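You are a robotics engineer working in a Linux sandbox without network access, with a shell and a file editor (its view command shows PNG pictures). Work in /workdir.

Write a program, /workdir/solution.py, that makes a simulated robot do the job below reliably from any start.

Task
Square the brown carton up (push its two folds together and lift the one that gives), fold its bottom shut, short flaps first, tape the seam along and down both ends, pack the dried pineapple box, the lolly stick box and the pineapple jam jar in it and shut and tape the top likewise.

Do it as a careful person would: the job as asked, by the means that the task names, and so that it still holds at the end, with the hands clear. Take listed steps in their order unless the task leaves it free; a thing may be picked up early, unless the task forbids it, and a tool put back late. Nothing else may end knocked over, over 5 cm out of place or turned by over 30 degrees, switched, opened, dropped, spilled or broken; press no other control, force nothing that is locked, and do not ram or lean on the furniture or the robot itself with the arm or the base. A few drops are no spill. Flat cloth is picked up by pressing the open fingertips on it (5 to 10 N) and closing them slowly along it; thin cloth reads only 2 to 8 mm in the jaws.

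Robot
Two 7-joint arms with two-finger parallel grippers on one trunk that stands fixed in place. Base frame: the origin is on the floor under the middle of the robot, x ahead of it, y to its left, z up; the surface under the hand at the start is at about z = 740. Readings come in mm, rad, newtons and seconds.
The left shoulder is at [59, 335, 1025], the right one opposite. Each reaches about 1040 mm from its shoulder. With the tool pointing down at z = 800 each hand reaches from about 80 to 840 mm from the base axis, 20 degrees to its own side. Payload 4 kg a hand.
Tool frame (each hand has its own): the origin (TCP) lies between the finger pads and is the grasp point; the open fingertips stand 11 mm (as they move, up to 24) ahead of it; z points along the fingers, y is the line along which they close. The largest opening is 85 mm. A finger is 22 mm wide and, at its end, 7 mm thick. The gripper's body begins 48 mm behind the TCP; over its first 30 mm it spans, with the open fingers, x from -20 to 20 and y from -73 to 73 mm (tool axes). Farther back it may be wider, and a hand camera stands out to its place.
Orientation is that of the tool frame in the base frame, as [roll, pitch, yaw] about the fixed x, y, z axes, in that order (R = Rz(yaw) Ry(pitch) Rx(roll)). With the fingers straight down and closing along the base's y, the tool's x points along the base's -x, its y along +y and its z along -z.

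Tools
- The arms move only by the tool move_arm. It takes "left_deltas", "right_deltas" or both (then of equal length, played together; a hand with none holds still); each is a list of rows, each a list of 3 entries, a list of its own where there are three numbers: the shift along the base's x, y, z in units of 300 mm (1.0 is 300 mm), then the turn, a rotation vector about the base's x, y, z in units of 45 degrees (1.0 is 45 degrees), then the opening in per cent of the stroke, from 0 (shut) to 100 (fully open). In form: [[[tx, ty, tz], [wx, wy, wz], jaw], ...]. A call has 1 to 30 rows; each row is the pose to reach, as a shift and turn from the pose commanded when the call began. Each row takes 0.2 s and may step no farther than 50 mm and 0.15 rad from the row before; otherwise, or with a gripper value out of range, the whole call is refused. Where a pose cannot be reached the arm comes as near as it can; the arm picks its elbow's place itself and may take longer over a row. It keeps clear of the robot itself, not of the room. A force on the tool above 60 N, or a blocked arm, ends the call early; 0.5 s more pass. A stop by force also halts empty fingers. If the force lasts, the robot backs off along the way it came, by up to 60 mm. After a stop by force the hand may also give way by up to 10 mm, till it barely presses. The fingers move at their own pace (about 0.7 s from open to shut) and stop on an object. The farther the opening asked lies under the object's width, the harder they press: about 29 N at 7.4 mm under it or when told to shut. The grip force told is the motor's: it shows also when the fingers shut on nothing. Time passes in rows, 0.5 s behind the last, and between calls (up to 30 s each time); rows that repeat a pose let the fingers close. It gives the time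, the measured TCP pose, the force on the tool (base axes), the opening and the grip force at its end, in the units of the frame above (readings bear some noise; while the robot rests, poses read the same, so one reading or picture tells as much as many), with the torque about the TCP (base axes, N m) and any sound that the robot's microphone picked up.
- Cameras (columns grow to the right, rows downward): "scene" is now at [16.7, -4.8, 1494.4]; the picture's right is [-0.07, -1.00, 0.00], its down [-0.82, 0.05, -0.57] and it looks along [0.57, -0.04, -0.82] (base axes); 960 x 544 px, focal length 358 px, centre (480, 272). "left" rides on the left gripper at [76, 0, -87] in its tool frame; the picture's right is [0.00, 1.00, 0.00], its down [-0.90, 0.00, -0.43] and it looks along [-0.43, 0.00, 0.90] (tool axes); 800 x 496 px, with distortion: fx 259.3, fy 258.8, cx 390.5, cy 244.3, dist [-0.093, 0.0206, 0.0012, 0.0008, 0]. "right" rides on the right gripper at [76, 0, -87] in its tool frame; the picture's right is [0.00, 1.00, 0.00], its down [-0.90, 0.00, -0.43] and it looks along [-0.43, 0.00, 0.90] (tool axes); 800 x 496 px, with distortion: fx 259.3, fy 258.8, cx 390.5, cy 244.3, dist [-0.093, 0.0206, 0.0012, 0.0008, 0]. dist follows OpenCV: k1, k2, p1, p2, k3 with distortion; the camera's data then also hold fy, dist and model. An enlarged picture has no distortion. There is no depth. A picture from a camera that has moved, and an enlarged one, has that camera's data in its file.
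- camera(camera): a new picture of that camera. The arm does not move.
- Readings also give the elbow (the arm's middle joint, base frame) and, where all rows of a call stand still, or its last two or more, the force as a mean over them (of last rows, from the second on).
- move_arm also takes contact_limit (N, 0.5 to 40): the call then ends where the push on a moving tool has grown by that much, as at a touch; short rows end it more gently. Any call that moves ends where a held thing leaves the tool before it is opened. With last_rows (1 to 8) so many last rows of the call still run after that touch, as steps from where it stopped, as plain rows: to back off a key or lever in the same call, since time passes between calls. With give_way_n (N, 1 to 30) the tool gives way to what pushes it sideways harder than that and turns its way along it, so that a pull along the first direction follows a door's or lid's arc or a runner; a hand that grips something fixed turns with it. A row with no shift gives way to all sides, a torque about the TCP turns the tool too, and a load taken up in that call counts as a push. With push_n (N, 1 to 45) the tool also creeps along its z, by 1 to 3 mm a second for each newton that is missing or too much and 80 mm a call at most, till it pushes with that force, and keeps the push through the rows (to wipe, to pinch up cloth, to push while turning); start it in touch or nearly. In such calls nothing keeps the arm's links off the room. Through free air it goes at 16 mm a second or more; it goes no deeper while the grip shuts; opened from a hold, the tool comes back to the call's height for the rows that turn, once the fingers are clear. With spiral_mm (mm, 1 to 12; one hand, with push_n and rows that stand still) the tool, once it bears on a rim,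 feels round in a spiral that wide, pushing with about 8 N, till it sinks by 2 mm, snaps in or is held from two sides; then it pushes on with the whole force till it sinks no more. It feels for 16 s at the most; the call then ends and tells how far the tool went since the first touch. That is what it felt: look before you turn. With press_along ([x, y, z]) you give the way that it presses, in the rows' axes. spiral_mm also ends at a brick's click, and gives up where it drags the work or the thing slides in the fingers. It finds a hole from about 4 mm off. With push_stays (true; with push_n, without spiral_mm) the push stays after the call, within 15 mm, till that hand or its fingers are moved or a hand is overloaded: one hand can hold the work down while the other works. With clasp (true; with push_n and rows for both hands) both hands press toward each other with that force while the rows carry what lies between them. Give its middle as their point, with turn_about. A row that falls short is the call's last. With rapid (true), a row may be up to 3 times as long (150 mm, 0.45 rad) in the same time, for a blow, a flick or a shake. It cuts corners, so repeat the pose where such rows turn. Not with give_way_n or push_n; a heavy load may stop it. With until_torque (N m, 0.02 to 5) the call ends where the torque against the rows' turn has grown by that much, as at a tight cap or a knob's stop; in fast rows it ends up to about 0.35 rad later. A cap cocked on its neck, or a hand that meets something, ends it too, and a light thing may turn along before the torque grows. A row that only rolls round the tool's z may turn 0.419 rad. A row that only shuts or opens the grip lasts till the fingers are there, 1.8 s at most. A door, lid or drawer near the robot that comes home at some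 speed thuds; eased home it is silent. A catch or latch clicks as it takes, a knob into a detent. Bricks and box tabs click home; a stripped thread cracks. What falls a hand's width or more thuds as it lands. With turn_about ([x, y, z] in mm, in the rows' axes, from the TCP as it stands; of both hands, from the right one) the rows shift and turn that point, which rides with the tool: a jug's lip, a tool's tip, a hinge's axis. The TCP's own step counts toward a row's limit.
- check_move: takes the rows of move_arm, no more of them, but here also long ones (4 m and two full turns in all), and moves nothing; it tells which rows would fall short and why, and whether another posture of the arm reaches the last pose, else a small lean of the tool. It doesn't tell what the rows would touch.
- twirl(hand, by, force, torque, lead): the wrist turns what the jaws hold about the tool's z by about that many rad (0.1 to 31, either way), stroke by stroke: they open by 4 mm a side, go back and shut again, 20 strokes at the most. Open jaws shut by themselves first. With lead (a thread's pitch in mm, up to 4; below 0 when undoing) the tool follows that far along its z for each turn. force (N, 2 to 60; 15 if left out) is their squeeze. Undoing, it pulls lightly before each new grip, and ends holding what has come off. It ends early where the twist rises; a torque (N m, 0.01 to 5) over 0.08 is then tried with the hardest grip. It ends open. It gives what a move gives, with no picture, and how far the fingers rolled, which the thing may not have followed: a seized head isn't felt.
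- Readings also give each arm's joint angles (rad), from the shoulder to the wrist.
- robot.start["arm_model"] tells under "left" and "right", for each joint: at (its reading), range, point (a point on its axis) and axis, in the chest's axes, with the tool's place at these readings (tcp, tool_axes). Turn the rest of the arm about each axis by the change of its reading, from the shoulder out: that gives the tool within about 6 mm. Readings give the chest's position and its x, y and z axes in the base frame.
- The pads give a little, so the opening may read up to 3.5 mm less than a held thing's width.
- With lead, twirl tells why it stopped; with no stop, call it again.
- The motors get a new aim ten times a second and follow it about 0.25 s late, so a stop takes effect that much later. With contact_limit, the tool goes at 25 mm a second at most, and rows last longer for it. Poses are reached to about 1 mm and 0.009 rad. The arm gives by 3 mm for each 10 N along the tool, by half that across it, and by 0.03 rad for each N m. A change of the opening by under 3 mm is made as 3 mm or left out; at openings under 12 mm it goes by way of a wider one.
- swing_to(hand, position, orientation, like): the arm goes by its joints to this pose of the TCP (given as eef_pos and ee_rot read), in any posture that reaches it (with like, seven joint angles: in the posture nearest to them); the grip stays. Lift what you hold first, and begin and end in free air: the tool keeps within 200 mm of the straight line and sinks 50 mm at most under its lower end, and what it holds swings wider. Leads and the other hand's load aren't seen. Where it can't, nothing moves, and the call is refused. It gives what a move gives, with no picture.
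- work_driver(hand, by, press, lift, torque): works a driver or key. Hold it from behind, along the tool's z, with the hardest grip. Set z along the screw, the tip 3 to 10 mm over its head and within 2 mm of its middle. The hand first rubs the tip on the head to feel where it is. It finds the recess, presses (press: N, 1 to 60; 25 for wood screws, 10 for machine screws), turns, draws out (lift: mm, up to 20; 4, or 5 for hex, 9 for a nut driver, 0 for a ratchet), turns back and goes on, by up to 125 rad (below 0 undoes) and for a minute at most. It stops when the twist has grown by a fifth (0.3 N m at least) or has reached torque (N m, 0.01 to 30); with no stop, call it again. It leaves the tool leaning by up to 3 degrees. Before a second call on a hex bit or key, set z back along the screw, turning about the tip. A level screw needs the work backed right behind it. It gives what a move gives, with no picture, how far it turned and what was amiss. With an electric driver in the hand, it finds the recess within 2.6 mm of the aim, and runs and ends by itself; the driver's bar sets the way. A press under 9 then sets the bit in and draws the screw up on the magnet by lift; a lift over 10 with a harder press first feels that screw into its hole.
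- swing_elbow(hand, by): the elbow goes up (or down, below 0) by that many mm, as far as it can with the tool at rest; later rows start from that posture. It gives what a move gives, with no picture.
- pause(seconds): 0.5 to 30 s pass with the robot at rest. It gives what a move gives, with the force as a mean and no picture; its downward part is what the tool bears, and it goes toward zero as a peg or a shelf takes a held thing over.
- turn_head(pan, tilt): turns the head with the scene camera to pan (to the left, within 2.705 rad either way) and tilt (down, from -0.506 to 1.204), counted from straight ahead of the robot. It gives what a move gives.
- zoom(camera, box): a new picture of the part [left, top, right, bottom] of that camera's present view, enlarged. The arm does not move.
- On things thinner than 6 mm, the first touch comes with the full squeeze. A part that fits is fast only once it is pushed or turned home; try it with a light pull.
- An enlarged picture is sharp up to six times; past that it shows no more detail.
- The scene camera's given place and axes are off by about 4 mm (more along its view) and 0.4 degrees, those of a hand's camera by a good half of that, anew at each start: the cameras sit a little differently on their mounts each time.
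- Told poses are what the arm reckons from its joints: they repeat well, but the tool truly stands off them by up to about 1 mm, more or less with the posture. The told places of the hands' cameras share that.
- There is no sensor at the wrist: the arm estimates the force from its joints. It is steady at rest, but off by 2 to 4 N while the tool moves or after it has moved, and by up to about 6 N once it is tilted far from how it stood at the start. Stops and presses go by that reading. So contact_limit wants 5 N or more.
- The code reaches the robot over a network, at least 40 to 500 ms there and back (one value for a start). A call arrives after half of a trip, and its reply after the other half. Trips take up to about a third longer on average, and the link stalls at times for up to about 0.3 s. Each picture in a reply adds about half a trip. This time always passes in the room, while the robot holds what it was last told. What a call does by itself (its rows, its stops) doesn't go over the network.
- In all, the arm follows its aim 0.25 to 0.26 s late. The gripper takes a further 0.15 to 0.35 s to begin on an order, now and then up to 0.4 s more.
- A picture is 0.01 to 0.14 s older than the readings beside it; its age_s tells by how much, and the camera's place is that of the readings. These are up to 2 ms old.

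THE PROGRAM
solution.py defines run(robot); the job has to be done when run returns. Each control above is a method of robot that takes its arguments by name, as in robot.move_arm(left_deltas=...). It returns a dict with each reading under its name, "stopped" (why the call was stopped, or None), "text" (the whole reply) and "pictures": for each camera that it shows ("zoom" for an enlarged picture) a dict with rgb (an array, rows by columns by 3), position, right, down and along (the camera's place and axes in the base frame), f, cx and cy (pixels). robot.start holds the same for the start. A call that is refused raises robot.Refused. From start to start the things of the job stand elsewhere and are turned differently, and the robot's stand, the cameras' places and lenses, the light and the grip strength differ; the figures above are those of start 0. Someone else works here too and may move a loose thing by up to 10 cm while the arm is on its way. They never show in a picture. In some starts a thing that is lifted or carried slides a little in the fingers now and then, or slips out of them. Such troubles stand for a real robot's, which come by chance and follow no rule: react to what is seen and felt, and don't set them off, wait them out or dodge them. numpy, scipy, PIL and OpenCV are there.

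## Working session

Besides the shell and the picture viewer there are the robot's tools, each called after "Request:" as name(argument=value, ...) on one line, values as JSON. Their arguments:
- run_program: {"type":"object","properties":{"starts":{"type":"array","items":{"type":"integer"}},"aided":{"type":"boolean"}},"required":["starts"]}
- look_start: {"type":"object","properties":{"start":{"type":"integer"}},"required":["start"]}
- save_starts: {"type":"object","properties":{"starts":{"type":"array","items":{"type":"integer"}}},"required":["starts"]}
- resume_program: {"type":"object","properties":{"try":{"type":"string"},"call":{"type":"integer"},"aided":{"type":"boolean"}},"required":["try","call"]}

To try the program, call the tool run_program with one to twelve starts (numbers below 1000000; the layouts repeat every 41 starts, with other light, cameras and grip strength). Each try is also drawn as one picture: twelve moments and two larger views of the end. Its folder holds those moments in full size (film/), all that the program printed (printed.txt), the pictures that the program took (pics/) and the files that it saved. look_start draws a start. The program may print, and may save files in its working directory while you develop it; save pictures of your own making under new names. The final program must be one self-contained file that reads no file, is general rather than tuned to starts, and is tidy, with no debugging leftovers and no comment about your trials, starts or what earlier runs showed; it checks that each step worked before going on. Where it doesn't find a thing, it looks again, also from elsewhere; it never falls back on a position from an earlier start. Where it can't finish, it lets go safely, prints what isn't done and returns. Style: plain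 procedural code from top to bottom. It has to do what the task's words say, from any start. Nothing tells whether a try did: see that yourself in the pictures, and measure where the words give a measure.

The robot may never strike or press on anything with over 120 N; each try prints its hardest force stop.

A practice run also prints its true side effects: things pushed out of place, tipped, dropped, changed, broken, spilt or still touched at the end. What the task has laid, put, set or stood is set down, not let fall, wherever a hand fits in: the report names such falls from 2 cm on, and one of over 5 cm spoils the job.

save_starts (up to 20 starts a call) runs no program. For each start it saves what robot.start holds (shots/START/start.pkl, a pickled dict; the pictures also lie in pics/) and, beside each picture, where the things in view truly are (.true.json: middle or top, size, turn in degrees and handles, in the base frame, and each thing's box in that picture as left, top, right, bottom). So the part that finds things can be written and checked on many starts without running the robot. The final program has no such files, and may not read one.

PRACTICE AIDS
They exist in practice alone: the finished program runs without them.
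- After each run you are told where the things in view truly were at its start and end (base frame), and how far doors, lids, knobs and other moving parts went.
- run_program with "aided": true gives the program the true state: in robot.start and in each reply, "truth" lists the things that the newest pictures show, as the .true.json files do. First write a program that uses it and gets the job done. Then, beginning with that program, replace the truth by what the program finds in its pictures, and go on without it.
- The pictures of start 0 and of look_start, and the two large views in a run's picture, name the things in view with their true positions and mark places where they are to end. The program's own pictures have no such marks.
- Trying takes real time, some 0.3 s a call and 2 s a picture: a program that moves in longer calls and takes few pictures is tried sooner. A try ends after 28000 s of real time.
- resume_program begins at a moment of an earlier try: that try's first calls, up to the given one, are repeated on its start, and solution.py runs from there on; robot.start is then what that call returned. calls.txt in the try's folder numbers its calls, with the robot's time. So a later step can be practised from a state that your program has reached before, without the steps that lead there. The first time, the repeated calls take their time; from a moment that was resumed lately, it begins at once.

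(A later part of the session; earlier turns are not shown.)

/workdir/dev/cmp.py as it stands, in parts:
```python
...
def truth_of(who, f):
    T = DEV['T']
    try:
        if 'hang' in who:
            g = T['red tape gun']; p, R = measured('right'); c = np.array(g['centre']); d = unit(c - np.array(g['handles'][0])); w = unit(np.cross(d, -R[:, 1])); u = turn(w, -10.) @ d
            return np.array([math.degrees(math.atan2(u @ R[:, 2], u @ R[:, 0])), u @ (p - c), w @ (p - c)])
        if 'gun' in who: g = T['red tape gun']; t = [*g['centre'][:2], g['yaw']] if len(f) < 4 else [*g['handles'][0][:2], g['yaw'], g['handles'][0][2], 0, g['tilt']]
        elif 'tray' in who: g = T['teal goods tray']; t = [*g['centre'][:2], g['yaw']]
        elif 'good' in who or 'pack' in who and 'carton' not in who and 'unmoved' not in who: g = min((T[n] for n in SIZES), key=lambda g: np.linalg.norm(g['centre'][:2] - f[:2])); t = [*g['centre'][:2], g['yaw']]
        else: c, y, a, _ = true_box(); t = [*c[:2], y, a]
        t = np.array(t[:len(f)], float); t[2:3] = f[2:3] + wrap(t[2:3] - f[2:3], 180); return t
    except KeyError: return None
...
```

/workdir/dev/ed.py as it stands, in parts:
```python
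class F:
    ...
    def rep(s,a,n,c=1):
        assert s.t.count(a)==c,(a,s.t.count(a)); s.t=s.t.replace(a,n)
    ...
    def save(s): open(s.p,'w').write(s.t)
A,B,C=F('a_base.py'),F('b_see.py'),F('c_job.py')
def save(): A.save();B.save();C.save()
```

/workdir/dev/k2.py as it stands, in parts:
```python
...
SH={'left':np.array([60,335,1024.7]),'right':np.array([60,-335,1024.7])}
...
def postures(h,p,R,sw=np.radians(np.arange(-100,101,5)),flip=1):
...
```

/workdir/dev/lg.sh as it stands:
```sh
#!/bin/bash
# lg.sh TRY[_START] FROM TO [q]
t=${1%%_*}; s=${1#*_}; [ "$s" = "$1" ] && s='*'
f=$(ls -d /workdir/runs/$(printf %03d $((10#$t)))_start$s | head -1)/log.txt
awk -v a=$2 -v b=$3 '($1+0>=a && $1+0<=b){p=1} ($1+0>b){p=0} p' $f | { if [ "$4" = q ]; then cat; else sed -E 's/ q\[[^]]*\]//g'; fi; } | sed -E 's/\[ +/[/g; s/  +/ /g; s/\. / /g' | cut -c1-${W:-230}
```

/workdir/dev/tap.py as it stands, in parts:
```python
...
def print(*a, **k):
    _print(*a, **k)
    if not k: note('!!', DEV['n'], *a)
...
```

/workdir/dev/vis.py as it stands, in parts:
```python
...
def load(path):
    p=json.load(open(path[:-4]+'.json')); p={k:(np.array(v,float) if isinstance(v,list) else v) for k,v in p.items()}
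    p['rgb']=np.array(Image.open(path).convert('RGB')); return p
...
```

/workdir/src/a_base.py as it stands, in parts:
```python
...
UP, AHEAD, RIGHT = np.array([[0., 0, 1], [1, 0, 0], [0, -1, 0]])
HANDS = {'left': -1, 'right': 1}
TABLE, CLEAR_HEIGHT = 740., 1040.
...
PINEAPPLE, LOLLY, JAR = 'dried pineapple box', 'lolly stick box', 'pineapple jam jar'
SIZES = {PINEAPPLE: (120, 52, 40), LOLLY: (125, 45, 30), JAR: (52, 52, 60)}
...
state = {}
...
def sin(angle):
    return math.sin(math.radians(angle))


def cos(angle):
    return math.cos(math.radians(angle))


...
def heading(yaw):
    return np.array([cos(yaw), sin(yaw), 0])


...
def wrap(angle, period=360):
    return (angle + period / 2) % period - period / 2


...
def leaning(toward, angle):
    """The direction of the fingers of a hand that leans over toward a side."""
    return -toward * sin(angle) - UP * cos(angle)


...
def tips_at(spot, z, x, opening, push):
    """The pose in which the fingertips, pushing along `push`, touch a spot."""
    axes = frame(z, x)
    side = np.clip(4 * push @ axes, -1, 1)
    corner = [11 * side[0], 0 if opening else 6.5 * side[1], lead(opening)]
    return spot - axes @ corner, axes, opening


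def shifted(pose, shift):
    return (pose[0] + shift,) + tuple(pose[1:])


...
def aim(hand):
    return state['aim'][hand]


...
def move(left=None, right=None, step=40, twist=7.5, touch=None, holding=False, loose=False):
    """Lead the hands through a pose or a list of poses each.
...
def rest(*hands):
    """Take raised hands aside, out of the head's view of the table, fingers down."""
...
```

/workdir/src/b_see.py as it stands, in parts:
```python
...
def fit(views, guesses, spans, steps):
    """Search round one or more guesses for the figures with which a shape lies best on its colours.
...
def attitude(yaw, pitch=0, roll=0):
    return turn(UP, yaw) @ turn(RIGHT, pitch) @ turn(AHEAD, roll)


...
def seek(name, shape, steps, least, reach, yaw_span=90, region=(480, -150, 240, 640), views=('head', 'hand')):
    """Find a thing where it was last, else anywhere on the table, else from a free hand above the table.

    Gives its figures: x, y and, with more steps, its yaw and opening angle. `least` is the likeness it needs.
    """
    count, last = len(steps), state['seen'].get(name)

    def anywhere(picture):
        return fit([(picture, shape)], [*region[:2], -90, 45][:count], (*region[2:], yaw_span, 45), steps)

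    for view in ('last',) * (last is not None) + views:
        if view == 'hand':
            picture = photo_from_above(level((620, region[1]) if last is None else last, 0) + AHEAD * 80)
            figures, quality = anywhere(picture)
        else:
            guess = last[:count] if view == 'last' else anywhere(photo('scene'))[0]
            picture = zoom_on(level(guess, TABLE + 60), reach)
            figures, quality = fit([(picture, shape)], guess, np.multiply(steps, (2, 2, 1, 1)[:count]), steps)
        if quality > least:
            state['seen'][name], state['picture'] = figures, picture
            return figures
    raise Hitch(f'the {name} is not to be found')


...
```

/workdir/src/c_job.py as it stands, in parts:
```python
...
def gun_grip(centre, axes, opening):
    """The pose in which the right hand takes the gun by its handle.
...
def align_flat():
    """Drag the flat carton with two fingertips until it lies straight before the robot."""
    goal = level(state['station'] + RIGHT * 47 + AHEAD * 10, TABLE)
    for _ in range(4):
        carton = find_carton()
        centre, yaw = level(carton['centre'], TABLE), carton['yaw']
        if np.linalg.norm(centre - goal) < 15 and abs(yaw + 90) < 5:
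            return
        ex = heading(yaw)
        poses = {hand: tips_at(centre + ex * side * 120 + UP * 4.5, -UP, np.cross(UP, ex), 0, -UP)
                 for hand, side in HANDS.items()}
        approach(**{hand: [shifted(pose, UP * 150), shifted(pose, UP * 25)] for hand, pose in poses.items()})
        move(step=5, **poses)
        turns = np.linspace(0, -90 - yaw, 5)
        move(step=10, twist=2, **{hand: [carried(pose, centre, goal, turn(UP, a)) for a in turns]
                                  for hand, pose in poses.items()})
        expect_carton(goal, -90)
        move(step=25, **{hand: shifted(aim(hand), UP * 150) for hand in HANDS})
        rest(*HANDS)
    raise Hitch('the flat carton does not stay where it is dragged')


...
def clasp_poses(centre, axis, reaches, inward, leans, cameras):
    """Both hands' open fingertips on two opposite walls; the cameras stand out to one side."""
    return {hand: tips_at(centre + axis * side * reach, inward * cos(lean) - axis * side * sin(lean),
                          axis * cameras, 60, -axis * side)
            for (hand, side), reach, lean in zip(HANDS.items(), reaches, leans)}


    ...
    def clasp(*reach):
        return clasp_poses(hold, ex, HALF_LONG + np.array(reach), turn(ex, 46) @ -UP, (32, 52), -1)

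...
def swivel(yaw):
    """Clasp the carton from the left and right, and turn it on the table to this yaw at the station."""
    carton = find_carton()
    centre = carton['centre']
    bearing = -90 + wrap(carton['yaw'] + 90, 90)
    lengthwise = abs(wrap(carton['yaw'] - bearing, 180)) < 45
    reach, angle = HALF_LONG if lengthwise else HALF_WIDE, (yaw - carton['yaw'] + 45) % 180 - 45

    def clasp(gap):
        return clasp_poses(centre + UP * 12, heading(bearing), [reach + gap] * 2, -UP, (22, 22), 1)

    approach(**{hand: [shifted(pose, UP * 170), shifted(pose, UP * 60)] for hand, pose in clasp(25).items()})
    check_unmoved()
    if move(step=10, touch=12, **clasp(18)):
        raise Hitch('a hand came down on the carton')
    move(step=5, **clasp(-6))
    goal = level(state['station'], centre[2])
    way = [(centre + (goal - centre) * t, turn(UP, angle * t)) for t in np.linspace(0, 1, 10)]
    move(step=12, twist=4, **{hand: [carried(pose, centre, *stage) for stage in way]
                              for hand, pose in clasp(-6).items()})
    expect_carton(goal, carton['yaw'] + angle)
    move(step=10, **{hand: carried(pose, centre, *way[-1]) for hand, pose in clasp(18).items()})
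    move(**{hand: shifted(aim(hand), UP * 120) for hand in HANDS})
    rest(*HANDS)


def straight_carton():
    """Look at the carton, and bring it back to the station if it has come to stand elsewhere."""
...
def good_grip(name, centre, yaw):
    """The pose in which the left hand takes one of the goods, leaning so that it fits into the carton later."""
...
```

Request:
run_program(starts=[134,135,136,137], aided=true)

```text
start 134: the program ran to its end; ended at 121 s after 57 calls; force stops 0; side effects: none; picture: runs/064_start134/film.png
truly, at the start (base frame, mm): brown carton middle [510.0, -239.0, 742.0], turned -127.0 degrees; dried pineapple box middle [528.0, 177.0, 764.0], turned -160.0 degrees; brown carton inside top [477.0, -214.0, 823.0], turned -127.0 degrees; lolly stick box middle [499.0, 258.0, 759.0], turned -160.0 degrees; pineapple jam jar middle [555.0, 102.0, 774.0], turned -160.0 degrees; brown carton back wall middle [415.0, -368.0, 751.0], turned to 178.0 degrees (shut 90.0, open 0.0); brown carton left wall middle [528.0, -215.0, 748.0], turned to 2.0 degrees (shut 90.0, open 0.0); teal goods tray middle [526.0, 182.0, 745.0], turned -160.0 degrees; brown carton back bottom flap middle [344.0, -314.0, 751.0], turned to 0.0 degrees (shut 90.0, open 0.0); brown carton front bottom flap middle [439.0, -186.0, 742.0], turned to 0.0 degrees (shut 90.0, open 0.0); brown carton back top flap middle [486.0, -421.0, 751.0], turned to 0.0 degrees (shut 90.0, open 0.0); brown carton left bottom flap middle [460.0, -164.0, 748.0], turned to 0.0 degrees (shut 90.0, open 0.0); brown carton front top flap middle [582.0, -293.0, 742.0], turned to 0.0 degrees (shut 90.0, open 0.0); brown carton left top flap middle [597.0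, -266.0, 748.0], turned to 0.0 degrees (shut 90.0, open 0.0); carton leaflet middle [812.0, -262.0, 873.0], turned -89.0 degrees; red tape gun middle [447.0, -639.0, 769.0], turned 8.0 degrees
truly, at the end (base frame, mm): brown carton middle [510.0, -239.0, 742.0], turned -127.0 degrees; dried pineapple box middle [528.0, 177.0, 764.0], turned -160.0 degrees; brown carton inside top [477.0, -214.0, 823.0], turned -127.0 degrees; lolly stick box middle [499.0, 258.0, 759.0], turned -160.0 degrees; pineapple jam jar middle [555.0, 102.0, 774.0], turned -160.0 degrees; brown carton back top flap middle [486.0, -421.0, 751.0], turned to 0.0 degrees (shut 90.0, open 0.0); brown carton back wall middle [415.0, -368.0, 751.0], turned to 178.0 degrees (shut 90.0, open 0.0); red tape gun middle [447.0, -639.0, 769.0], turned 8.0 degrees; brown carton back bottom flap middle [344.0, -314.0, 751.0], turned to 0.0 degrees (shut 90.0, open 0.0); brown carton right bottom flap middle [329.0, -341.0, 745.0], turned to -0.0 degrees (shut 90.0, open 0.0); brown carton front top flap middle [582.0, -293.0, 742.0], turned to 0.0 degrees (shut 90.0, open 0.0); brown carton left top flap middle [597.0, -266.0, 748.0], turned to 0.0 degrees (shut 90.0, open 0.0); brown carton left wall middle [528.0, -215.0, 748.0], turned to 2.0 degrees (shut 90.0, open 0.0); brown carton front bottom flap middle [439.0, -186.0, 742.0], turned to 0.0 degrees (shut 90.0, open 0.0)
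truly, parts that move: brown carton back wall turns from 90 (shut) to 0 (open) degrees: 178 at the start, 178 to 178 on the way, 178 at the end; brown carton left wall turns from 90 (shut) to 0 (open) degrees: 2 at the start, 2 to 2 on the way, 2 at the end; brown carton back bottom flap turns from 90 (shut) to 0 (open) degrees: 0 at the start, 0 to 0 on the way, 0 at the end; brown carton front bottom flap turns from 90 (shut) to 0 (open) degrees: 0 at the start, 0 to 0 on the way, 0 at the end; brown carton back top flap turns from 90 (shut) to 0 (open) degrees: 0 at the start, 0 to 0 on the way, 0 at the end; brown carton left bottom flap turns from 90 (shut) to 0 (open) degrees: 0 at the start, 0 to 0 on the way, 0 at the end; brown carton front top flap turns from 90 (shut) to 0 (open) degrees: 0 at the start, 0 to 0 on the way, 0 at the end; brown carton left top flap turns from 90 (shut) to 0 (open) degrees: 0 at the start, 0 to 0 on the way, 0 at the end
While trying to square the carton up: out of reach
While trying to square the carton up: out of reach
While trying to square the carton up: out of reach
While trying to square the carton up: out of reach
While trying to square the carton up: out of reach
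While trying to square the carton up: out of reach
While trying to square the carton up: out of reach
While trying to square the carton up: out of reach
GAVE UP 2 56 C[ 462.5 -303.5  746.5] y-127 t0 p2

start 135: the program crashed; ended at 709 s after 301 calls; force stops 0; side effects: order dried was dropped, not set down; picture: runs/064_start135/film.png
truly, at the start (base frame, mm): brown carton middle [417.0, -217.0, 742.0], turned -80.0 degrees; dried pineapple box middle [549.0, 112.0, 764.0], turned -30.0 degrees; brown carton inside top [376.0, -224.0, 823.0], turned -80.0 degrees; lolly stick box middle [507.0, 38.0, 759.0], turned -30.0 degrees; pineapple jam jar middle [589.0, 182.0, 774.0], turned -30.0 degrees; brown carton back top flap middle [532.0, -359.0, 751.0], turned to 0.0 degrees (shut 90.0, open 0.0); brown carton back wall middle [445.0, -374.0, 751.0], turned to 178.0 degrees (shut 90.0, open 0.0); brown carton back bottom flap middle [357.0, -390.0, 751.0], turned to 0.0 degrees (shut 90.0, open 0.0); brown carton front top flap middle [505.0, -202.0, 742.0], turned to 0.0 degrees (shut 90.0, open 0.0); carton leaflet middle [760.0, -305.0, 873.0], turned -85.0 degrees; teal goods tray middle [546.0, 108.0, 745.0], turned -30.0 degrees; brown carton left top flap middle [496.0, -173.0, 748.0], turned to 0.0 degrees (shut 90.0, open 0.0); brown carton left wall middle [412.0, -187.0, 748.0], turned to 2.0 degrees (shut 90.0, open 0.0); brown carton front bottom flap middle [330.0, -232.0, 742.0], turned to 0.0 degrees (shut 90.0, open 0.0); red tape gun middle [447.0, -650.0, 769.0], turned -3.0 degrees; brown carton left bottom flap middle [329.0, -202.0, 748.0], turned to 0.0 degrees (shut 90.0, open 0.0)
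truly, at the end (base frame, mm): brown carton middle [347.0, -246.0, 790.0], turned 88.0 degrees; dried pineapple box middle [396.0, 2.0, 760.0], turned 140.0 degrees; brown carton inside top [429.0, -248.0, 748.0], turned 88.0 degrees; lolly stick box middle [507.0, 39.0, 759.0], turned -30.0 degrees; pineapple jam jar middle [589.0, 182.0, 774.0], turned -30.0 degrees; brown carton left top flap middle [426.0, -358.0, 875.0], turned to 0.0 degrees (shut 90.0, open 0.0); brown carton back top flap middle [511.0, -246.0, 879.0], turned to -0.2 degrees (shut 90.0, open 0.0); brown carton front top flap middle [348.0, -246.0, 879.0], turned to 0.9 degrees (shut 90.0, open 0.0); brown carton left wall middle [426.0, -358.0, 790.0], turned to 88.5 degrees (shut 90.0, open 0.0); brown carton back wall middle [511.0, -246.0, 790.0], turned to 91.5 degrees (shut 90.0, open 0.0); brown carton left bottom flap middle [426.0, -317.0, 746.0], turned to 89.9 degrees (shut 90.0, open 0.0); brown carton right top flap middle [432.0, -134.0, 875.0], turned to 0.5 degrees (shut 90.0, open 0.0); red tape gun middle [437.0, -651.0, 769.0], turned 0.0 degrees; brown carton back bottom flap middle [470.0, -245.0, 742.0], turned to 90.2 degrees (shut 90.0, open 0.0); brown carton front bottom flap middle [388.0, -247.0, 742.0], turned to 90.2 degrees (shut 90.0, open 0.0); brown carton right wall middle [432.0, -134.0, 790.0], turned to 88.5 degrees (shut 90.0, open 0.0)
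truly, parts that move: brown carton back top flap turns from 90 (shut) to 0 (open) degrees: 0 at the start, -1.6 to 2.2 on the way, -0.2 at the end; brown carton back wall turns from 90 (shut) to 0 (open) degrees: 178 at the start, 49.6 to 178 on the way, 91.5 at the end; brown carton back bottom flap turns from 90 (shut) to 0 (open) degrees: 0 at the start, 0 to 90.3 on the way, 90.2 at the end; brown carton front top flap turns from 90 (shut) to 0 (open) degrees: 0 at the start, -1.1 to 2.3 on the way, 0.9 at the end; brown carton left top flap turns from 90 (shut) to 0 (open) degrees: 0 at the start, 0 to 0 on the way, 0 at the end; brown carton left wall turns from 90 (shut) to 0 (open) degrees: 2 at the start, 2 to 130.4 on the way, 88.5 at the end; brown carton front bottom flap turns from 90 (shut) to 0 (open) degrees: 0 at the start, 0 to 90.4 on the way, 90.2 at the end; brown carton left bottom flap turns from 90 (shut) to 0 (open) degrees: 0 at the start, 0 to 94 on the way, 89.9 at the end
While trying to tape the bottom to one end: stopped in row 5 (right hand): the held thing left the tool
While trying to pack the dried pineapple box: dropped on purpose
Traceback (most recent call last):
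  File "solution.py", line 1514, in run
    if not carry_out(*step): say('GAVE UP', k, DEV['n'], status()); state['robot'].camera(camera='scene'); return
           ~~~~~~~~~^^^^^^^
  File "solution.py", line 1569, in carry_out
    r = _carry(task, step, *a); DROP['plan'] = []
  File "solution.py", line 1416, in carry_out
    step(*arguments)
    ~~~~^^^^^^^^^^^^
  File "solution.py", line 1344, in pack
    centre, yaw, tilt = spot_fallen_good(name) if state['attempt'] else (*reach_for(name), 0)
                        ~~~~~~~~~~~~~~~~^^^^^^
  File "solution.py", line 1574, in spot_fallen_good
    r = _f(name); note(DEV['n'], 'SPOT', r[0], round(r[1]), round(r[2]), 'true', *[x for x in goods_status().replace('[ ', '[').split(name[:3])[1:]][:1]); return r
  File "solution.py", line 600, in spot_fallen_good
    finds = [search([picture], *middle, (260, 480, 60, 0, 0), (24, 24, 60, 2, 2)) for picture in pictures]
             ~~~~~~^^^^^^^^^^^^^^^^^^^^^^^^^^^^^^^^^^^^^^^^^^^^^^^^^^^^^^^^^^^^^^
  File "solution.py", line 597, in search
    return fit([(picture, shape) for picture in pictures], guesses, spans, steps)
  File "solution.py", line 1533, in _fit
    note(DEV['n'], 'FIT', who, f, f'q{q:.2f}', '' if t is None else f'err{f - t}'); return f, q
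                                                                          ~~^~~
ValueError: operands could not be broadcast together with shapes (5,) (3,)

start 136: the program ran to its end; ended at 455 s after 200 calls; force stops 0; side effects: none; picture: runs/064_start136/film.png
truly, at the start (base frame, mm): brown carton middle [401.0, -220.0, 742.0], turned -90.0 degrees; dried pineapple box middle [412.0, 42.0, 764.0], turned -109.0 degrees; brown carton inside top [358.0, -220.0, 823.0], turned -90.0 degrees; lolly stick box middle [331.0, 69.0, 759.0], turned -109.0 degrees; pineapple jam jar middle [488.0, 16.0, 774.0], turned -109.0 degrees; brown carton back top flap middle [489.0, -380.0, 751.0], turned to 0.0 degrees (shut 90.0, open 0.0); teal goods tray middle [407.0, 43.0, 745.0], turned -109.0 degrees; brown carton back wall middle [401.0, -380.0, 751.0], turned to 178.0 degrees (shut 90.0, open 0.0); brown carton front top flap middle [489.0, -220.0, 742.0], turned to 0.0 degrees (shut 90.0, open 0.0); brown carton back bottom flap middle [312.0, -380.0, 751.0], turned to 0.0 degrees (shut 90.0, open 0.0); brown carton left top flap middle [486.0, -190.0, 748.0], turned to 0.0 degrees (shut 90.0, open 0.0); carton leaflet middle [760.0, -300.0, 873.0], turned -90.0 degrees; brown carton left wall middle [401.0, -190.0, 748.0], turned to 2.0 degrees (shut 90.0, open 0.0); brown carton left bottom flap middle [316.0, -190.0, 748.0], turned to 0.0 degrees (shut 90.0, open 0.0); red tape gun middle [410.0, -640.0, 769.0], turned 10.0 degrees; brown carton front bottom flap middle [312.0, -220.0, 742.0], turned to 0.0 degrees (shut 90.0, open 0.0)
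truly, at the end (base frame, mm): brown carton middle [509.0, -226.0, 869.0], turned 87.0 degrees; dried pineapple box middle [412.0, 42.0, 764.0], turned -109.0 degrees; brown carton inside top [427.0, -221.0, 911.0], turned 87.0 degrees; lolly stick box middle [331.0, 69.0, 759.0], turned -109.0 degrees; pineapple jam jar middle [488.0, 16.0, 774.0], turned -109.0 degrees; brown carton left bottom flap middle [425.0, -289.0, 913.0], turned to 89.9 degrees (shut 90.0, open 0.0); brown carton left wall middle [421.0, -330.0, 869.0], turned to 87.7 degrees (shut 90.0, open 0.0); brown carton front bottom flap middle [468.0, -223.0, 917.0], turned to 90.2 degrees (shut 90.0, open 0.0); brown carton back bottom flap middle [386.0, -213.0, 917.0], turned to 90.2 degrees (shut 90.0, open 0.0); brown carton left top flap middle [421.0, -330.0, 784.0], turned to -0.0 degrees (shut 90.0, open 0.0); brown carton back wall middle [346.0, -211.0, 869.0], turned to 92.3 degrees (shut 90.0, open 0.0); brown carton right bottom flap middle [430.0, -147.0, 913.0], turned to 89.9 degrees (shut 90.0, open 0.0); red tape gun middle [438.0, -655.0, 769.0], turned 0.0 degrees; brown carton front top flap middle [509.0, -226.0, 780.0], turned to 0.4 degrees (shut 90.0, open 0.0); brown carton back top flap middle [347.0, -211.0, 780.0], turned to 1.4 degrees (shut 90.0, open 0.0); brown carton right wall middle [433.0, -106.0, 869.0], turned to 87.7 degrees (shut 90.0, open 0.0)
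truly, parts that move: brown carton back top flap turns from 90 (shut) to 0 (open) degrees: 0 at the start, -0.7 to 2.5 on the way, 1.4 at the end; brown carton back wall turns from 90 (shut) to 0 (open) degrees: 178 at the start, 49.1 to 178 on the way, 92.3 at the end; brown carton front top flap turns from 90 (shut) to 0 (open) degrees: 0 at the start, -1.3 to 1.7 on the way, 0.4 at the end; brown carton back bottom flap turns from 90 (shut) to 0 (open) degrees: 0 at the start, 0 to 90.3 on the way, 90.2 at the end; brown carton left top flap turns from 90 (shut) to 0 (open) degrees: 0 at the start, 0 to 0 on the way, -0 at the end; brown carton left wall turns from 90 (shut) to 0 (open) degrees: 2 at the start, 2 to 130.9 on the way, 87.7 at the end; brown carton left bottom flap turns from 90 (shut) to 0 (open) degrees: 0 at the start, 0 to 94.3 on the way, 89.9 at the end; brown carton front bottom flap turns from 90 (shut) to 0 (open) degrees: 0 at the start, 0 to 90.4 on the way, 90.2 at the end
While trying to turn the carton end for end: out of reach
While letting go: stopped in row 6 (left hand): the arm was blocked (arm near the other arm)
While trying to turn the carton end for end: out of reach
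While trying to turn the carton end for end: a hand came down on the carton
While trying to turn the carton end for end: a hand came down on the carton
While trying to turn the carton end for end: a hand came down on the carton
While trying to turn the carton end for end: a hand came down on the carton
While trying to turn the carton end for end: a hand came down on the carton
While trying to turn the carton end for end: a hand came down on the carton
GAVE UP 6 199 C[ 427.5 -218.5  869. ] y87 t90 p88 bb90 fb90 lb90 rb90

start 137: the program crashed; ended at 552 s after 246 calls; force stops 0; side effects: order dried was dropped, not set down; picture: runs/064_start137/film.png
truly, at the start (base frame, mm): brown carton middle [439.0, -129.0, 742.0], turned -79.0 degrees; dried pineapple box middle [435.0, 169.0, 764.0], turned -46.0 degrees; brown carton inside top [398.0, -137.0, 823.0], turned -79.0 degrees; lolly stick box middle [374.0, 109.0, 759.0], turned -46.0 degrees; pineapple jam jar middle [492.0, 224.0, 774.0], turned -46.0 degrees; brown carton back wall middle [469.0, -286.0, 751.0], turned to 178.0 degrees (shut 90.0, open 0.0); teal goods tray middle [431.0, 165.0, 745.0], turned -46.0 degrees; brown carton back top flap middle [557.0, -269.0, 751.0], turned to 0.0 degrees (shut 90.0, open 0.0); brown carton back bottom flap middle [382.0, -303.0, 751.0], turned to 0.0 degrees (shut 90.0, open 0.0); brown carton left wall middle [434.0, -100.0, 748.0], turned to 2.0 degrees (shut 90.0, open 0.0); brown carton front top flap middle [526.0, -112.0, 742.0], turned to 0.0 degrees (shut 90.0, open 0.0); brown carton left top flap middle [517.0, -84.0, 748.0], turned to 0.0 degrees (shut 90.0, open 0.0); brown carton front bottom flap middle [352.0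, -146.0, 742.0], turned to 0.0 degrees (shut 90.0, open 0.0); brown carton left bottom flap middle [350.0, -116.0, 748.0], turned to 0.0 degrees (shut 90.0, open 0.0); red tape gun middle [494.0, -504.0, 769.0], turned 5.0 degrees; carton leaflet middle [814.0, -252.0, 873.0], turned -87.0 degrees
truly, at the end (base frame, mm): brown carton middle [348.0, -202.0, 790.0], turned 89.0 degrees; dried pineapple box middle [349.0, 5.0, 766.0], turned 126.0 degrees; brown carton inside top [430.0, -203.0, 748.0], turned 89.0 degrees; lolly stick box middle [374.0, 109.0, 759.0], turned -46.0 degrees; pineapple jam jar middle [492.0, 224.0, 774.0], turned -46.0 degrees; brown carton left top flap middle [428.0, -312.0, 875.0], turned to -0.0 degrees (shut 90.0, open 0.0); brown carton left wall middle [428.0, -312.0, 790.0], turned to 87.6 degrees (shut 90.0, open 0.0); brown carton back top flap middle [512.0, -198.0, 879.0], turned to -0.1 degrees (shut 90.0, open 0.0); brown carton front top flap middle [348.0, -202.0, 879.0], turned to 0.7 degrees (shut 90.0, open 0.0); red tape gun middle [436.0, -598.0, 769.0], turned 0.0 degrees; brown carton left bottom flap middle [427.0, -271.0, 746.0], turned to 89.9 degrees (shut 90.0, open 0.0); brown carton back wall middle [512.0, -198.0, 790.0], turned to 92.4 degrees (shut 90.0, open 0.0); brown carton right top flap middle [431.0, -89.0, 875.0], turned to 1.0 degrees (shut 90.0, open 0.0); brown carton front bottom flap middle [389.0, -203.0, 742.0], turned to 90.2 degrees (shut 90.0, open 0.0); brown carton back bottom flap middle [471.0, -198.0, 742.0], turned to 90.2 degrees (shut 90.0, open 0.0)
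truly, parts that move: brown carton back wall turns from 90 (shut) to 0 (open) degrees: 178 at the start, 50 to 178 on the way, 92.4 at the end; brown carton back top flap turns from 90 (shut) to 0 (open) degrees: 0 at the start, -1.6 to 2.6 on the way, -0.1 at the end; brown carton back bottom flap turns from 90 (shut) to 0 (open) degrees: 0 at the start, -0.5 to 90.3 on the way, 90.2 at the end; brown carton left wall turns from 90 (shut) to 0 (open) degrees: 2 at the start, 2 to 130 on the way, 87.6 at the end; brown carton front top flap turns from 90 (shut) to 0 (open) degrees: 0 at the start, -1.5 to 2 on the way, 0.7 at the end; brown carton left top flap turns from 90 (shut) to 0 (open) degrees: 0 at the start, 0 to 0 on the way, -0 at the end; brown carton front bottom flap turns from 90 (shut) to 0 (open) degrees: 0 at the start, -0.2 to 90.4 on the way, 90.2 at the end; brown carton left bottom flap turns from 90 (shut) to 0 (open) degrees: 0 at the start, 0 to 94.2 on the way, 89.9 at the end
While trying to pack the dried pineapple box: dropped on purpose
Traceback (most recent call last):
  File "solution.py", line 1514, in run
    if not carry_out(*step): say('GAVE UP', k, DEV['n'], status()); state['robot'].camera(camera='scene'); return
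           ~~~~~~~~~^^^^^^^
  File "solution.py", line 1569, in carry_out
    r = _carry(task, step, *a); DROP['plan'] = []
  File "solution.py", line 1416, in carry_out
    step(*arguments)
    ~~~~^^^^^^^^^^^^
  File "solution.py", line 1344, in pack
    centre, yaw, tilt = spot_fallen_good(name) if state['attempt'] else (*reach_for(name), 0)
                        ~~~~~~~~~~~~~~~~^^^^^^
  File "solution.py", line 1574, in spot_fallen_good
    r = _f(name); note(DEV['n'], 'SPOT', r[0], round(r[1]), round(r[2]), 'true', *[x for x in goods_status().replace('[ ', '[').split(name[:3])[1:]][:1]); return r
  File "solution.py", line 600, in spot_fallen_good
    finds = [search([picture], *middle, (260, 480, 60, 0, 0), (24, 24, 60, 2, 2)) for picture in pictures]
             ~~~~~~^^^^^^^^^^^^^^^^^^^^^^^^^^^^^^^^^^^^^^^^^^^^^^^^^^^^^^^^^^^^^^
  File "solution.py", line 597, in search
    return fit([(picture, shape) for picture in pictures], guesses, spans, steps)
  File "solution.py", line 1533, in _fit
    note(DEV['n'], 'FIT', who, f, f'q{q:.2f}', '' if t is None else f'err{f - t}'); return f, q
                                                                          ~~^~~
ValueError: operands could not be broadcast together with shapes (5,) (3,)
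```

```bash
cd /workdir; W=330 dev/lg.sh 064_134 17 21 q | cut -c1-420; grep -n "^== 6" runs/064_start136/log.txt; grep -m2 -B4 "out of reach:" runs/064_start136/log.txt | cut -c1-420; grep -m1 -B5 "out of reach" runs/064_start136/log.txt | cut -c1-420; cat dev/k2.py dev/mock.py
```

```text
17 FIT align_flat find_carton [463.4 -313 -126.7] q1.00 err[0.9 -9.5 0.3]
18 t30 move_ align_flat:956 C[462.5 -303.5 746.5] y-127 t0 p2 |l [532 -198 924] F[1 -1 -1] o0.0/16 q[0.8 1.3 -0.2 0 0.2 1.8 -0.2] |r [392 -410 918] F[0 -2 1] o0.0/23 q[-0.2 0.2 0 2 -0 0.9 -0.4] left hand out of reach, approached as far as the arm can: row 18 (row 18: joint 4 at its end (1 is at the shoulder); short by 20.0 mm an
!! 18 While trying to square the carton up: out of reach
19 t31 move_ withdraw:268 C[462.5 -303.5 746.5] y-127 t0 p2 |l [531 -197 932] F[2 0 0] o0.0/15 q[0.8 1.3 -0.2 0 0.2 1.8 -0.2] |r [392 -410 933] F[0 -2 0] o0.0/23 q[-0.2 0.2 0 2 -0 0.9 -0.4] left hand out of reach, approached as far as the arm can: row 1 (row 1: joint 4 at its end (1 is at the shoulder); short by 5.0 mm and 0.0 r
20 t36 move_ rest:276 C[462.5 -303.5 746.5] y-127 t0 p2 |l [439 447 1103] F[1 0 0] o0.0/15 q[-0.2 0.2 0.1 1.5 -0 1.5 0 ] |r [440 -446 1103] F[-2 -3 -1] o0.0/24 q[-0.3 0.2 0 1.5 -0 1.5 0 ]
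21 FIT square_up find_carton [463.7 -312.8 -126.8] q1.00 err[1.2 -9.3 0.2]
138:== 6 turn the carton end for end call 121 t295 C[ 431.5 -253.   869. ] y-89 t90 p88 bb90 fb90 lb90 rb90
124 FIT swivel check_unmoved [ 431.4 -254.4  -88.7] q0.97 err[-0.1 -1.4  0.3]
125 t303 move_ swivel:1097 C[ 431.5 -253.   869. ] y-89 t90 p88 bb90 fb90 lb90 rb90 |l [428 -106 894] F[2 0 1] o60.1/0 q[0.4 0.7 -0.5 1.6 0.1 0.7 0.7] |r [435 -404 895] F[1 2 1] o60.3/0 q[-0.5 0.5 0.  1.9 -0.4 1. -0.8]
126 t305 move_ swivel:1099 C[ 432.  -254.5  869. ] y-88 t90 p88 bb90 fb90 lb90 rb90 |l [428 -125 894] F[0 10 3] o60.3/2 q[0.4 0.7 -0.5 1.6 0.1 0.7 0.7] |r [436 -386 895] F[3 -6 -1] o60.8/2 q[-0.4 0.5 0.  1.9 -0.4 1. -0.9]
127 t311 move_ swivel:1102 C[ 428.  -257.   869.5] y1 t90 p88 bb90 fb90 lb90 rb90 |l [298 -259 894] F[-8 -1 2] o60.3/2 q[1.6 0.9 0.5 1.2 0.  1.1 -1.3] |r [559 -256 896] F[9 2 -3] o60.8/2 q[0.  0.9 -0.2 1.1 0.1 1.6 -0.2]
128 t312 move_ swivel:1105 C[ 430.  -255.5  869. ] y1 t90 p88 bb90 fb90 lb90 rb90 |l [282 -256 894] F[1 -1 2] o60.1/0 q[1.6 0.8 0.5 1.2 0.  1.1 -1.3] |r [579 -256 894] F[2 1 -1] o60.3/0 q[0.  0.9 -0.2 0.9 0.1 1.7 -0.2]
129 t313 move_ swivel:1106 C[ 430.  -255.5  869. ] y1 t90 p88 bb90 fb90 lb90 rb90 |l [282 -256 918] F[1 0 1] o60.1/0 q[1.6 0.8 0.5 1.2 0.  1.1 -1.3] |r [579 -256 934] F[2 2 -1] o60.3/0 q[-0.  0.9 -0.4 0.9 0.2 1.8 -0.3] left hand out of reach, approached as far as the arm can: row 1 (row 1: the arm would meet the other arm; short by 16.0 mm and 0.0 rad)
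LIM=np.array([3.054,2.199,3.054,2.531,3.054,2.042,3.054])
SH={'left':np.array([60,335,1024.7]),'right':np.array([60,-335,1024.7])}
SGN={'left':np.array([-1,1,1,1,1,1,1]),'right':np.array([1,1,-1,1,-1,1,-1])}
def postures(h,p,R,sw=np.radians(np.arange(-100,101,5)),flip=1):
    "joint angles for each swivel of the elbow (0 = highest, + = to the robot's left)"
    W=p-R[:,2]*309.5-SH[h]; d=np.linalg.norm(W); a=W/d; L1,L2=420.8,314.3
    cs_=np.clip((L1*L1+d*d-L2*L2)/(2*L1*d),-1,1); n1=unit(Z-a*a[2]); n2=np.cross(n1,a)
    U=a*cs_+math.sqrt(1-cs_**2)*(np.cos(sw)[:,None]*n1+np.sin(sw)[:,None]*n2); E=U*L1
    F=W-E; F/=np.linalg.norm(F,axis=1)[:,None]
    Y=np.cross(np.cos(sw)[:,None]*n1+np.sin(sw)[:,None]*n2,a)
    a1=np.arctan2(U[:,1],U[:,0]); a2=np.arccos(U[:,2]); y1=np.stack([-np.sin(a1),np.cos(a1),0*a1],1)
    dot=lambda A,B:(A*B).sum(-1)
    a3=np.arctan2(dot(np.cross(y1,Y),U),dot(y1,Y)); a4=np.arccos(np.clip(dot(U,F),-1,1))
    z=R[:,2]; Y2=np.cross(F,z)*flip; Y2/=np.linalg.norm(Y2,axis=1)[:,None]
    a5=np.arctan2(dot(np.cross(Y,Y2),F),dot(Y,Y2)); a6=flip*np.arccos(np.clip(F@z,-1,1)); a7=np.arctan2(np.cross(Y2,-R[:,1])@z,Y2@-R[:,1])
    q=np.stack([a1,a2,a3,a4,a5,a6,a7],1)*SGN[h]
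    return q,np.minimum((LIM-abs(q)).min(1),(728-d)/100),E+SH[h],d
def feas(h,p,R,flip=1):
    sw=np.arange(-100,101,5); q,m,E,d=postures(h,p,R,flip=flip); k=m.argmax(); ok=sw[m>0.03]
    return f"d{d:.0f} m{m[k]:.2f} sw{(ok.min(),ok.max()) if len(ok) else None} q@{sw[k]} {np.round(q[k],1).tolist()}".replace('np.int64','')
"dry run: catches python errors and refused rows before a real run"
import sys,pickle,json,glob,runpy,math,io,contextlib,numpy as np
from scipy.spatial.transform import Rotation as Rot
class Refused(Exception): pass
class R:
    Refused=Refused
    def __init__(s):
        s.start=pickle.load(open('/workdir/shots/38/start.pkl','rb'))
        s.truth=json.load(open(glob.glob('/workdir/shots/38/pics/*scene*.true.json')[0]))
        if isinstance(s.truth,dict): s.truth=s.truth['things']
        for n in ('right bottom flap','right top flap','right wall'): s.truth.append(dict(s.truth[-4],name='brown carton '+n))
        s.start['truth']=s.truth; s.st={k:v for k,v in s.start.items() if k!='pictures'}; s.st['text']=''; s.st['stopped']=None
    def move_arm(s,**k):
        for h in ('left','right'):
            d=k.get(h+'_deltas')
            if d is None: continue
            assert 1<=len(d)<=30; json.dumps(d); p0=np.zeros(3); r0=Rot.identity()
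            for t,w,j in d:
                p=np.array(t)*300; r=Rot.from_rotvec(np.array(w)*math.pi/4); m=3 if k.get('rapid') else 1
                assert np.linalg.norm(p-p0)<=50*m and (r*r0.inv()).magnitude()<=.15*m and 0<=j<=100,(h,p-p0,j); p0,r0=p,r
            s.st[h+'_eef_pos']=list(np.array(s.st[h+'_eef_pos'])+p0); s.st[h+'_ee_rot']=list((r0*Rot.from_euler('xyz',s.st[h+'_ee_rot'])).as_euler('xyz')); s.st[h+'_opening']=j*.85
        return dict(s.st)
    def swing_to(s,hand,position,orientation,like=None):
        json.dumps([position,orientation,like]); s.st[hand+'_eef_pos']=position; s.st[hand+'_ee_rot']=orientation; return dict(s.st)
    def pause(s,seconds): return dict(s.st)
    def turn_head(s,pan,tilt): return dict(s.st)
    def swing_elbow(s,hand,by): return dict(s.st)
    def check_move(s,**k): return dict(text='',stopped=None)
    def camera(s,camera): return dict(pictures={camera:s.start['pictures'][camera]},truth=s.truth,text='',stopped=None)
    def zoom(s,camera,box): json.dumps(box); return dict(pictures={'zoom':s.start['pictures']['scene']},truth=s.truth,text='',stopped=None)
import os; os.makedirs('/tmp/mock',exist_ok=True); os.chdir('/tmp/mock')
with contextlib.redirect_stdout(io.StringIO()): runpy.run_path('/workdir/solution.py')['run'](R())
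print('mock ok')
```

```bash
cd /workdir && W=300 dev/lg.sh 064_136 130 163 q | grep -v "FIT" | sed -E 's/ t90 p88 bb90 fb90 lb90 rb90//; s/ o[0-9.]+\/[0-9]+//g' | cut -c1-270
```

```text
130 t314 move_ let_go:1405 C[430 -255.5 869 ] y1 |r [579 -256 934] F[2 2 -1] q[-0 0.9 -0.4 0.9 0.2 1.8 -0.3]
131 t316 move_ withdraw:268 C[430 -255.5 869 ] y1 |l [273 -256 1000] F[1 0 0] q[1.6 0.8 0.5 1 0 1.3 -1.3] |r [587 -256 1012] F[3 2 0] q[-0 1 -0.6 0.6 0.3 2 -0.3] stopped in row 6 (left hand): the arm was blocked (arm near the other arm); the commanded pose
!! 131 While letting go: stopped in row 6 (left hand): the arm was blocked (arm near the other arm)
132 t317 move_ let_go:1405 C[430 -255.5 869 ] y1 |r [587 -256 1012] F[3 2 0] q[-0 1 -0.6 0.6 0.3 2 -0.3]
133 t318 move_ withdraw:268 C[430 -255.5 869 ] y1 |l [272 -256 1008] F[1 -1 -1] q[1.6 0.8 0.5 1 0 1.3 -1.3] |r [587 -256 1014] F[3 2 0] q[-0 1 -0.6 0.6 0.3 2 -0.3] left hand out of reach, approached as far as the arm can: row 1 (row 1: the arm would meet t
134 t323 move_ rest:276 C[430 -255.5 869 ] y1 |l [440 446 1103] F[1 0 0] q[0.5 0.3 1.1 1.5 -0.3 1.5 0.3] |r [441 -447 1103] F[2 2 0] q[-0.7 0.2 -0.6 1.4 0.1 1.5 -0.1]
135 t325 swing take_posture:249 C[430 -255.5 869 ] y1 |l [439 448 1091] F[1 0 0] q[0.1 0.2 0.5 1.5 -0.1 1.5 0.1]
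136 t327 swing take_posture:249 C[430 -255.5 869 ] y1 |l [440 446 1103] F[0 0 -1] q[-0.3 0.2 0 1.4 -0 1.5 -0 ]
137 t330 swing take_posture:249 C[430 -255.5 869 ] y1 |r [440 -446 1103] F[2 0 0] q[-0.3 0.2 -0 1.4 0 1.5 -0 ]
139 t334 move_ swivel:1095 C[430 -255.5 869 ] y1 |l [426 -130 954] F[1 1 0] q[0.4 0.6 -0.5 1.5 0.1 0.8 0.7] |r [430 -382 954] F[2 1 2] q[-0.3 0.4 0.1 1.8 -0.4 1.2 -0.9]
141 t337 move_ swivel:1097 C[430 -255.5 869 ] y1 |l [427 -138 894] F[1 0 1] q[0.5 0.7 -0.5 1.5 0.1 0.7 0.7] |r [431 -374 894] F[2 2 1] q[-0.3 0.4 0.1 1.9 -0.5 1 -0.8]
142 t339 move_ swivel:1099 C[431 -256 869.5] y1 |l [428 -156 894] F[-1 10 3] q[0.5 0.7 -0.5 1.5 0.1 0.7 0.6] |r [431 -357 895] F[1 -10 1] q[-0.3 0.4 0.1 1.9 -0.5 1 -0.9]
143 t341 move_ swivel:1102 C[433 -256 869.5] y0 |l [432 -156 894] F[-1 10 3] q[0.5 0.7 -0.5 1.5 0.1 0.7 0.7] |r [431 -357 895] F[1 -10 1] q[-0.3 0.4 0.1 1.9 -0.5 1 -0.9]
144 t342 move_ swivel:1105 C[432 -255 869.] y0 |l [430 -138 895] F[0 0 0] q[0.4 0.7 -0.5 1.5 0.1 0.7 0.7] |r [430 -376 894] F[3 1 1] q[-0.3 0.4 0.1 1.9 -0.5 1 -0.8]
145 t344 move_ swivel:1106 C[432 -255 869.] y0 |l [430 -137 1013] F[1 0 0] q[0.4 0.6 -0.6 1.3 0.1 1 0.7] |r [430 -375 1014] F[1 1 1] q[-0.3 0.3 0.2 1.7 -0.4 1.3 -1 ]
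146 t349 move_ rest:276 C[432 -255 869.] y0 |l [441 446 1103] F[1 0 0] q[-0.3 0.2 0 1.5 -0 1.5 0 ] |r [440 -446 1103] F[1 1 -1] q[-0.3 0.2 0 1.5 -0 1.5 0 ]
148 t354 move_ swivel:1095 C[432 -255 869.] y0 |l [431 -129 955] F[2 0 0] q[0.4 0.6 -0.6 1.5 0.1 0.8 0.7] |r [430 -380 954] F[0 1 1] q[-0.3 0.4 0.2 1.8 -0.4 1.2 -0.9]
150 t357 move_ swivel:1097 C[432 -255 869.] y0 |l [430 -136 894] F[1 1 1] q[0.4 0.7 -0.5 1.5 0.1 0.7 0.7] |r [430 -374 894] F[0 1 2] q[-0.3 0.4 0.2 1.9 -0.5 1 -0.8]
151 t358 move_ swivel:1099 C[432.5 -253.5 869 ] y0 |l [430 -154 895] F[-1 10 2] q[0.5 0.7 -0.5 1.5 0.1 0.7 0.7] |r [431 -355 895] F[1 -7 1] q[-0.3 0.4 0.1 1.9 -0.5 1 -0.9]
152 t364 move_ swivel:1102 C[429 -250.5 869.5] y88 |l [327 -249 894] F[-10 1 -1] q[1.5 0.8 0.4 1.2 0.1 1 -1.2] |r [530 -256 896] F[12 0 0] q[0 0.8 -0.2 1.2 0.1 1.5 -0.2] left hand out of reach, approached as far as the arm can: row 28 (row 28: the arm woul
!! 152 While trying to turn the carton end for end: out of reach
153 t365 move_ let_go:1405 C[429 -250.5 869.5] y88 |r [530 -256 896] F[12 0 0] q[0 0.8 -0.2 1.2 0.1 1.5 -0.2]
154 t368 move_ withdraw:268 C[430.5 -218 869 ] y87 |l [328 -246 1071] F[0 0 0] q[1.5 0.7 0.4 0.8 0.1 1.4 -1.1] |r [533 -255 1068] F[2 2 -2] q[0.1 0.7 -0.2 0.8 0 2 -0.2]
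155 t373 move_ rest:276 C[430.5 -218 869 ] y87 |l [449 448 1104] F[2 1 0] q[0.4 0.3 1 1.5 -0.2 1.5 0.3] |r [436 -446 1102] F[2 1 1] q[-0.3 0.2 -0 1.4 0 1.5 -0 ]
156 t376 swing take_posture:249 C[430.5 -218 869 ] y87 |l [444 449 1094] F[1 1 0] q[0.1 0.2 0.5 1.5 -0.1 1.5 0.1]
157 t378 swing take_posture:249 C[430.5 -218 869 ] y87 |l [440 446 1103] F[1 0 0] q[-0.3 0.2 0 1.4 0 1.5 -0 ]
159 t382 move_ swivel:1095 C[430.5 -218 869 ] y87 |l [396 -104 954] F[1 0 2] q[0.5 0.5 -0.5 1.7 0.1 0.7 0.3] |r [472 -342 954] F[0 2 0] q[-0.3 0.5 0 1.6 -0.3 1.3 -0.8]
161 t384 move_ swivel:1097 C[431.5 -218 869 ] y87 |l [397 -105 940] F[2 1 3] q[0.5 0.5 -0.5 1.7 0.1 0.6 0.3] |r [473 -341 939] F[1 0 1] q[-0.3 0.5 0 1.7 -0.4 1.2 -0.8] stopped in row 4 (left hand): the force on the tool changed by as much as was asked; the
!! 161 While trying to turn the carton end for end: a hand came down on the carton
162 t384 move_ let_go:1405 C[430.5 -218 869 ] y87 |r [472 -341 939] F[2 1 2] q[-0.3 0.5 0 1.7 -0.4 1.2 -0.8]
163 t386 move_ withdraw:268 C[429.5 -218 869 ] y87 |l [394 -96 1069] F[1 0 1] q[0.4 0.4 -0.6 1.5 0.1 1 0.3] |r [474 -348 1069] F[1 2 1] q[-0.3 0.4 0 1.4 -0.3 1.6 -0.9]
```

```bash
cd /workdir && cat > /tmp/e3.py <<'E'
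exec(open('/workdir/dev/ed.py').read())
C.rep("""        poses = {hand: tips_at(centre + ex * side * 120 + UP * 4.5, -UP, np.cross(UP, ex), 0, -UP)
                 for hand, side in HANDS.items()}
""","""        poses = {hand: tips_at(centre + ex * side * 120 + UP * 4.5, leaning(-ex, lean), np.cross(UP, ex), 0, -UP)
                 for (hand, side), lean in zip(HANDS.items(), (25, 0))}
""")
C.rep("""    def clasp(gap):
        return clasp_poses(centre + UP * 12, heading(bearing), [reach + gap] * 2, -UP, (22, 22), 1)
""","""    def clasp(gap):
        \"\"\"The hold lies beyond the middle, so that the left wrist ends clear of the right arm.\"\"\"
        hold = centre + heading(bearing + 90) * 32 + UP * 12
        return clasp_poses(hold, heading(bearing), [reach + gap] * 2, -UP, (22, 22), 1)
""")
C.rep("""    move(**{hand: shifted(aim(hand), UP * 120) for hand in HANDS})
    rest(*HANDS)


def straight""","""    move(loose=True, **{hand: [shifted(aim(hand), RIGHT * side * 50 * abs(sin(angle)) + UP * z) for z in (15, 120)]
                        for hand, side in HANDS.items()})
    rest(*HANDS)


def straight""")
B.rep("""            figures, quality = fit([(picture, shape)], guess, np.multiply(steps, (2, 2, 1, 1)[:count]), steps)
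""","""            spans = (2 * steps[0], 2 * steps[1]) + ((yaw_span, 45) if state['attempt'] else steps[2:])
            figures, quality = fit([(picture, shape)], guess, spans, steps)
""")
save()
s=open('/workdir/dev/cmp.py').read()
s=s.replace("t = np.array(t[:len(f)], float);","t = np.array((list(t) + [0, 0, 0])[:len(f)], float);")
open('/workdir/dev/cmp.py','w').write(s)
E
python3 /tmp/e3.py; cat > dev/reach.py <<'E'
"offline reach margins of the layout-dependent moves"
import sys,glob,json,pickle
exec(open('/workdir/src/a_base.py').read()+open('/workdir/src/b_see.py').read()+open('/workdir/src/c_job.py').read())
Z=UP; exec(open('/workdir/dev/k2.py').read()); np.set_printoptions(precision=0,suppress=True,linewidth=200)
L=[]
for s in range(41):
    T={}
    for f in glob.glob(f'/workdir/shots/{s}/pics/*.true.json'):
        t=json.load(open(f)); T.update({g['name']:g for g in (t if isinstance(t,list) else t['things'])})
    L.append(T)
def col(n,k=None): return np.array([[*T[n]['centre'][:2],T[n]['yaw']] for T in L if n in T])
flat=col('brown carton'); flat[:,:2]+=80*np.array([heading(y)[:2] for y in flat[:,2]]); tray=col('teal goods tray'); gun=col('red tape gun')
edge=tray[:,1]-90*np.abs(np.sin(np.radians(tray[:,2])))-130*np.abs(np.cos(np.radians(tray[:,2])))
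for n,a in (('flat',flat),('tray',tray),('gun',gun),('edge',edge[:,None]),('jar',col(JAR)),('leaf',col('carton leaflet'))): print(n,a.min(0),a.max(0))
print('edges',np.sort(edge)[:10],np.argsort(edge)[:10])
def margin(h,pose):
    q,m,E,d=postures(h,pose[0],pose[1]); return m.max(),d,np.linalg.norm((pose[0]-pose[1][:,2]*310-SH[h])[:2])
def worst(name,items):
    r=[(margin(h,p),info) for h,p,info in items]
    print(name,'| worst m',*[f'{m[0]:.2f} d{m[1]:.0f} r{m[2]:.0f} {i}' for m,i in sorted(r,key=lambda x:x[0][0])[:3]],'| least r',f'{min(m[2] for m,_ in r):.0f}',f'bad {np.mean([m[0]<0 for m,_ in r]):.3f}')
rng=np.random.default_rng(0); jit=lambda a,s:[x+rng.uniform(-1,1,3)*s for x in a for _ in range(8)]
it=[]
for x,y,w in jit(flat,[25,25,8]):
    ex=heading(w); c=np.array([x,y,TABLE])
    for (h,side),lean in zip(HANDS.items(),(25,0)):
        p=tips_at(c+ex*side*120+UP*4.5,leaning(-ex,lean),np.cross(UP,ex),0,-UP); it+=[(h,shifted(p,UP*z),(h,np.array([x,y,w]),z)) for z in (0,150)]
worst('align',it); it=[]
for x,y,w in jit(gun,[25,25,8]):
    c=np.array([x,y,769]); a=attitude(w); p=gun_grip(c,a,60); it+=[('right',q,np.array([x,y,w])) for q in (p,shifted(p,a[:,0]*45+UP*250),shifted(p,UP*200))]
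worst('gun',it)
for n in SIZES:
    it=[]
    for x,y,w in jit(col(n),[25,25,30]):
        p=good_grip(n,np.array([x,y,744+SIZES[n][2]/2]),90 if n==JAR else -45+wrap(w+45,180)); it+=[('left',shifted(p,UP*z),(np.array([x,y,w]),z)) for z in (0,200)]
    worst(n,it)
E
python3 dev/reach.py
```

```text
flat [ 360. -322. -127.] [523. -80. -51.]
tray [ 337.   43. -166.] [621. 325. 161.]
gun [ 386. -650.  -16.] [ 549. -377.   32.]
edge [-88.] [168.]
jar [ 285.   -6. -166.] [706. 347. 161.]
leaf [ 759. -329. -104.] [863. -52. -77.]
edges [-88. -84. -50. -42. -33. -30. -28. -28. -24. -18.] [34 13 12 17  8 31  2 10 16  0]
align | worst m -0.23 d751 r730 ('left', array([ 474., -286., -133.]), 150) -0.22 d750 r729 ('left', array([ 442., -309., -135.]), 150) -0.05 d228 r222 ('right', array([ 356., -234., -128.]), 0) | least r 222 bad 0.005
gun | worst m 0.06 d262 r252 [ 406. -393.   -2.] 0.06 d263 r253 [ 405. -368.    9.] 0.09 d272 r263 [ 398. -399.   14.] | least r 252 bad 0.000
dried pineapple box | worst m 0.13 d283 r276 (array([353., 283.,   7.]), 0) 0.16 d292 r285 (array([356., 251.,  -9.]), 0) 0.18 d300 r294 (array([348., 224., 110.]), 0) | least r 276 bad 0.000
lolly stick box | worst m 0.09 d272 r267 (array([ 332.,  248., -164.]), 0) 0.13 d283 r278 (array([ 336.,  240., -148.]), 0) 0.15 d291 r286 (array([ 350.,  240., -166.]), 0) | least r 267 bad 0.000
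pineapple jam jar | worst m -0.10 d212 r205 (array([263., 192., 104.]), 0) -0.10 d213 r206 (array([262., 185., 122.]), 0) -0.09 d214 r207 (array([264., 187., 103.]), 0) | least r 205 bad 0.006
```

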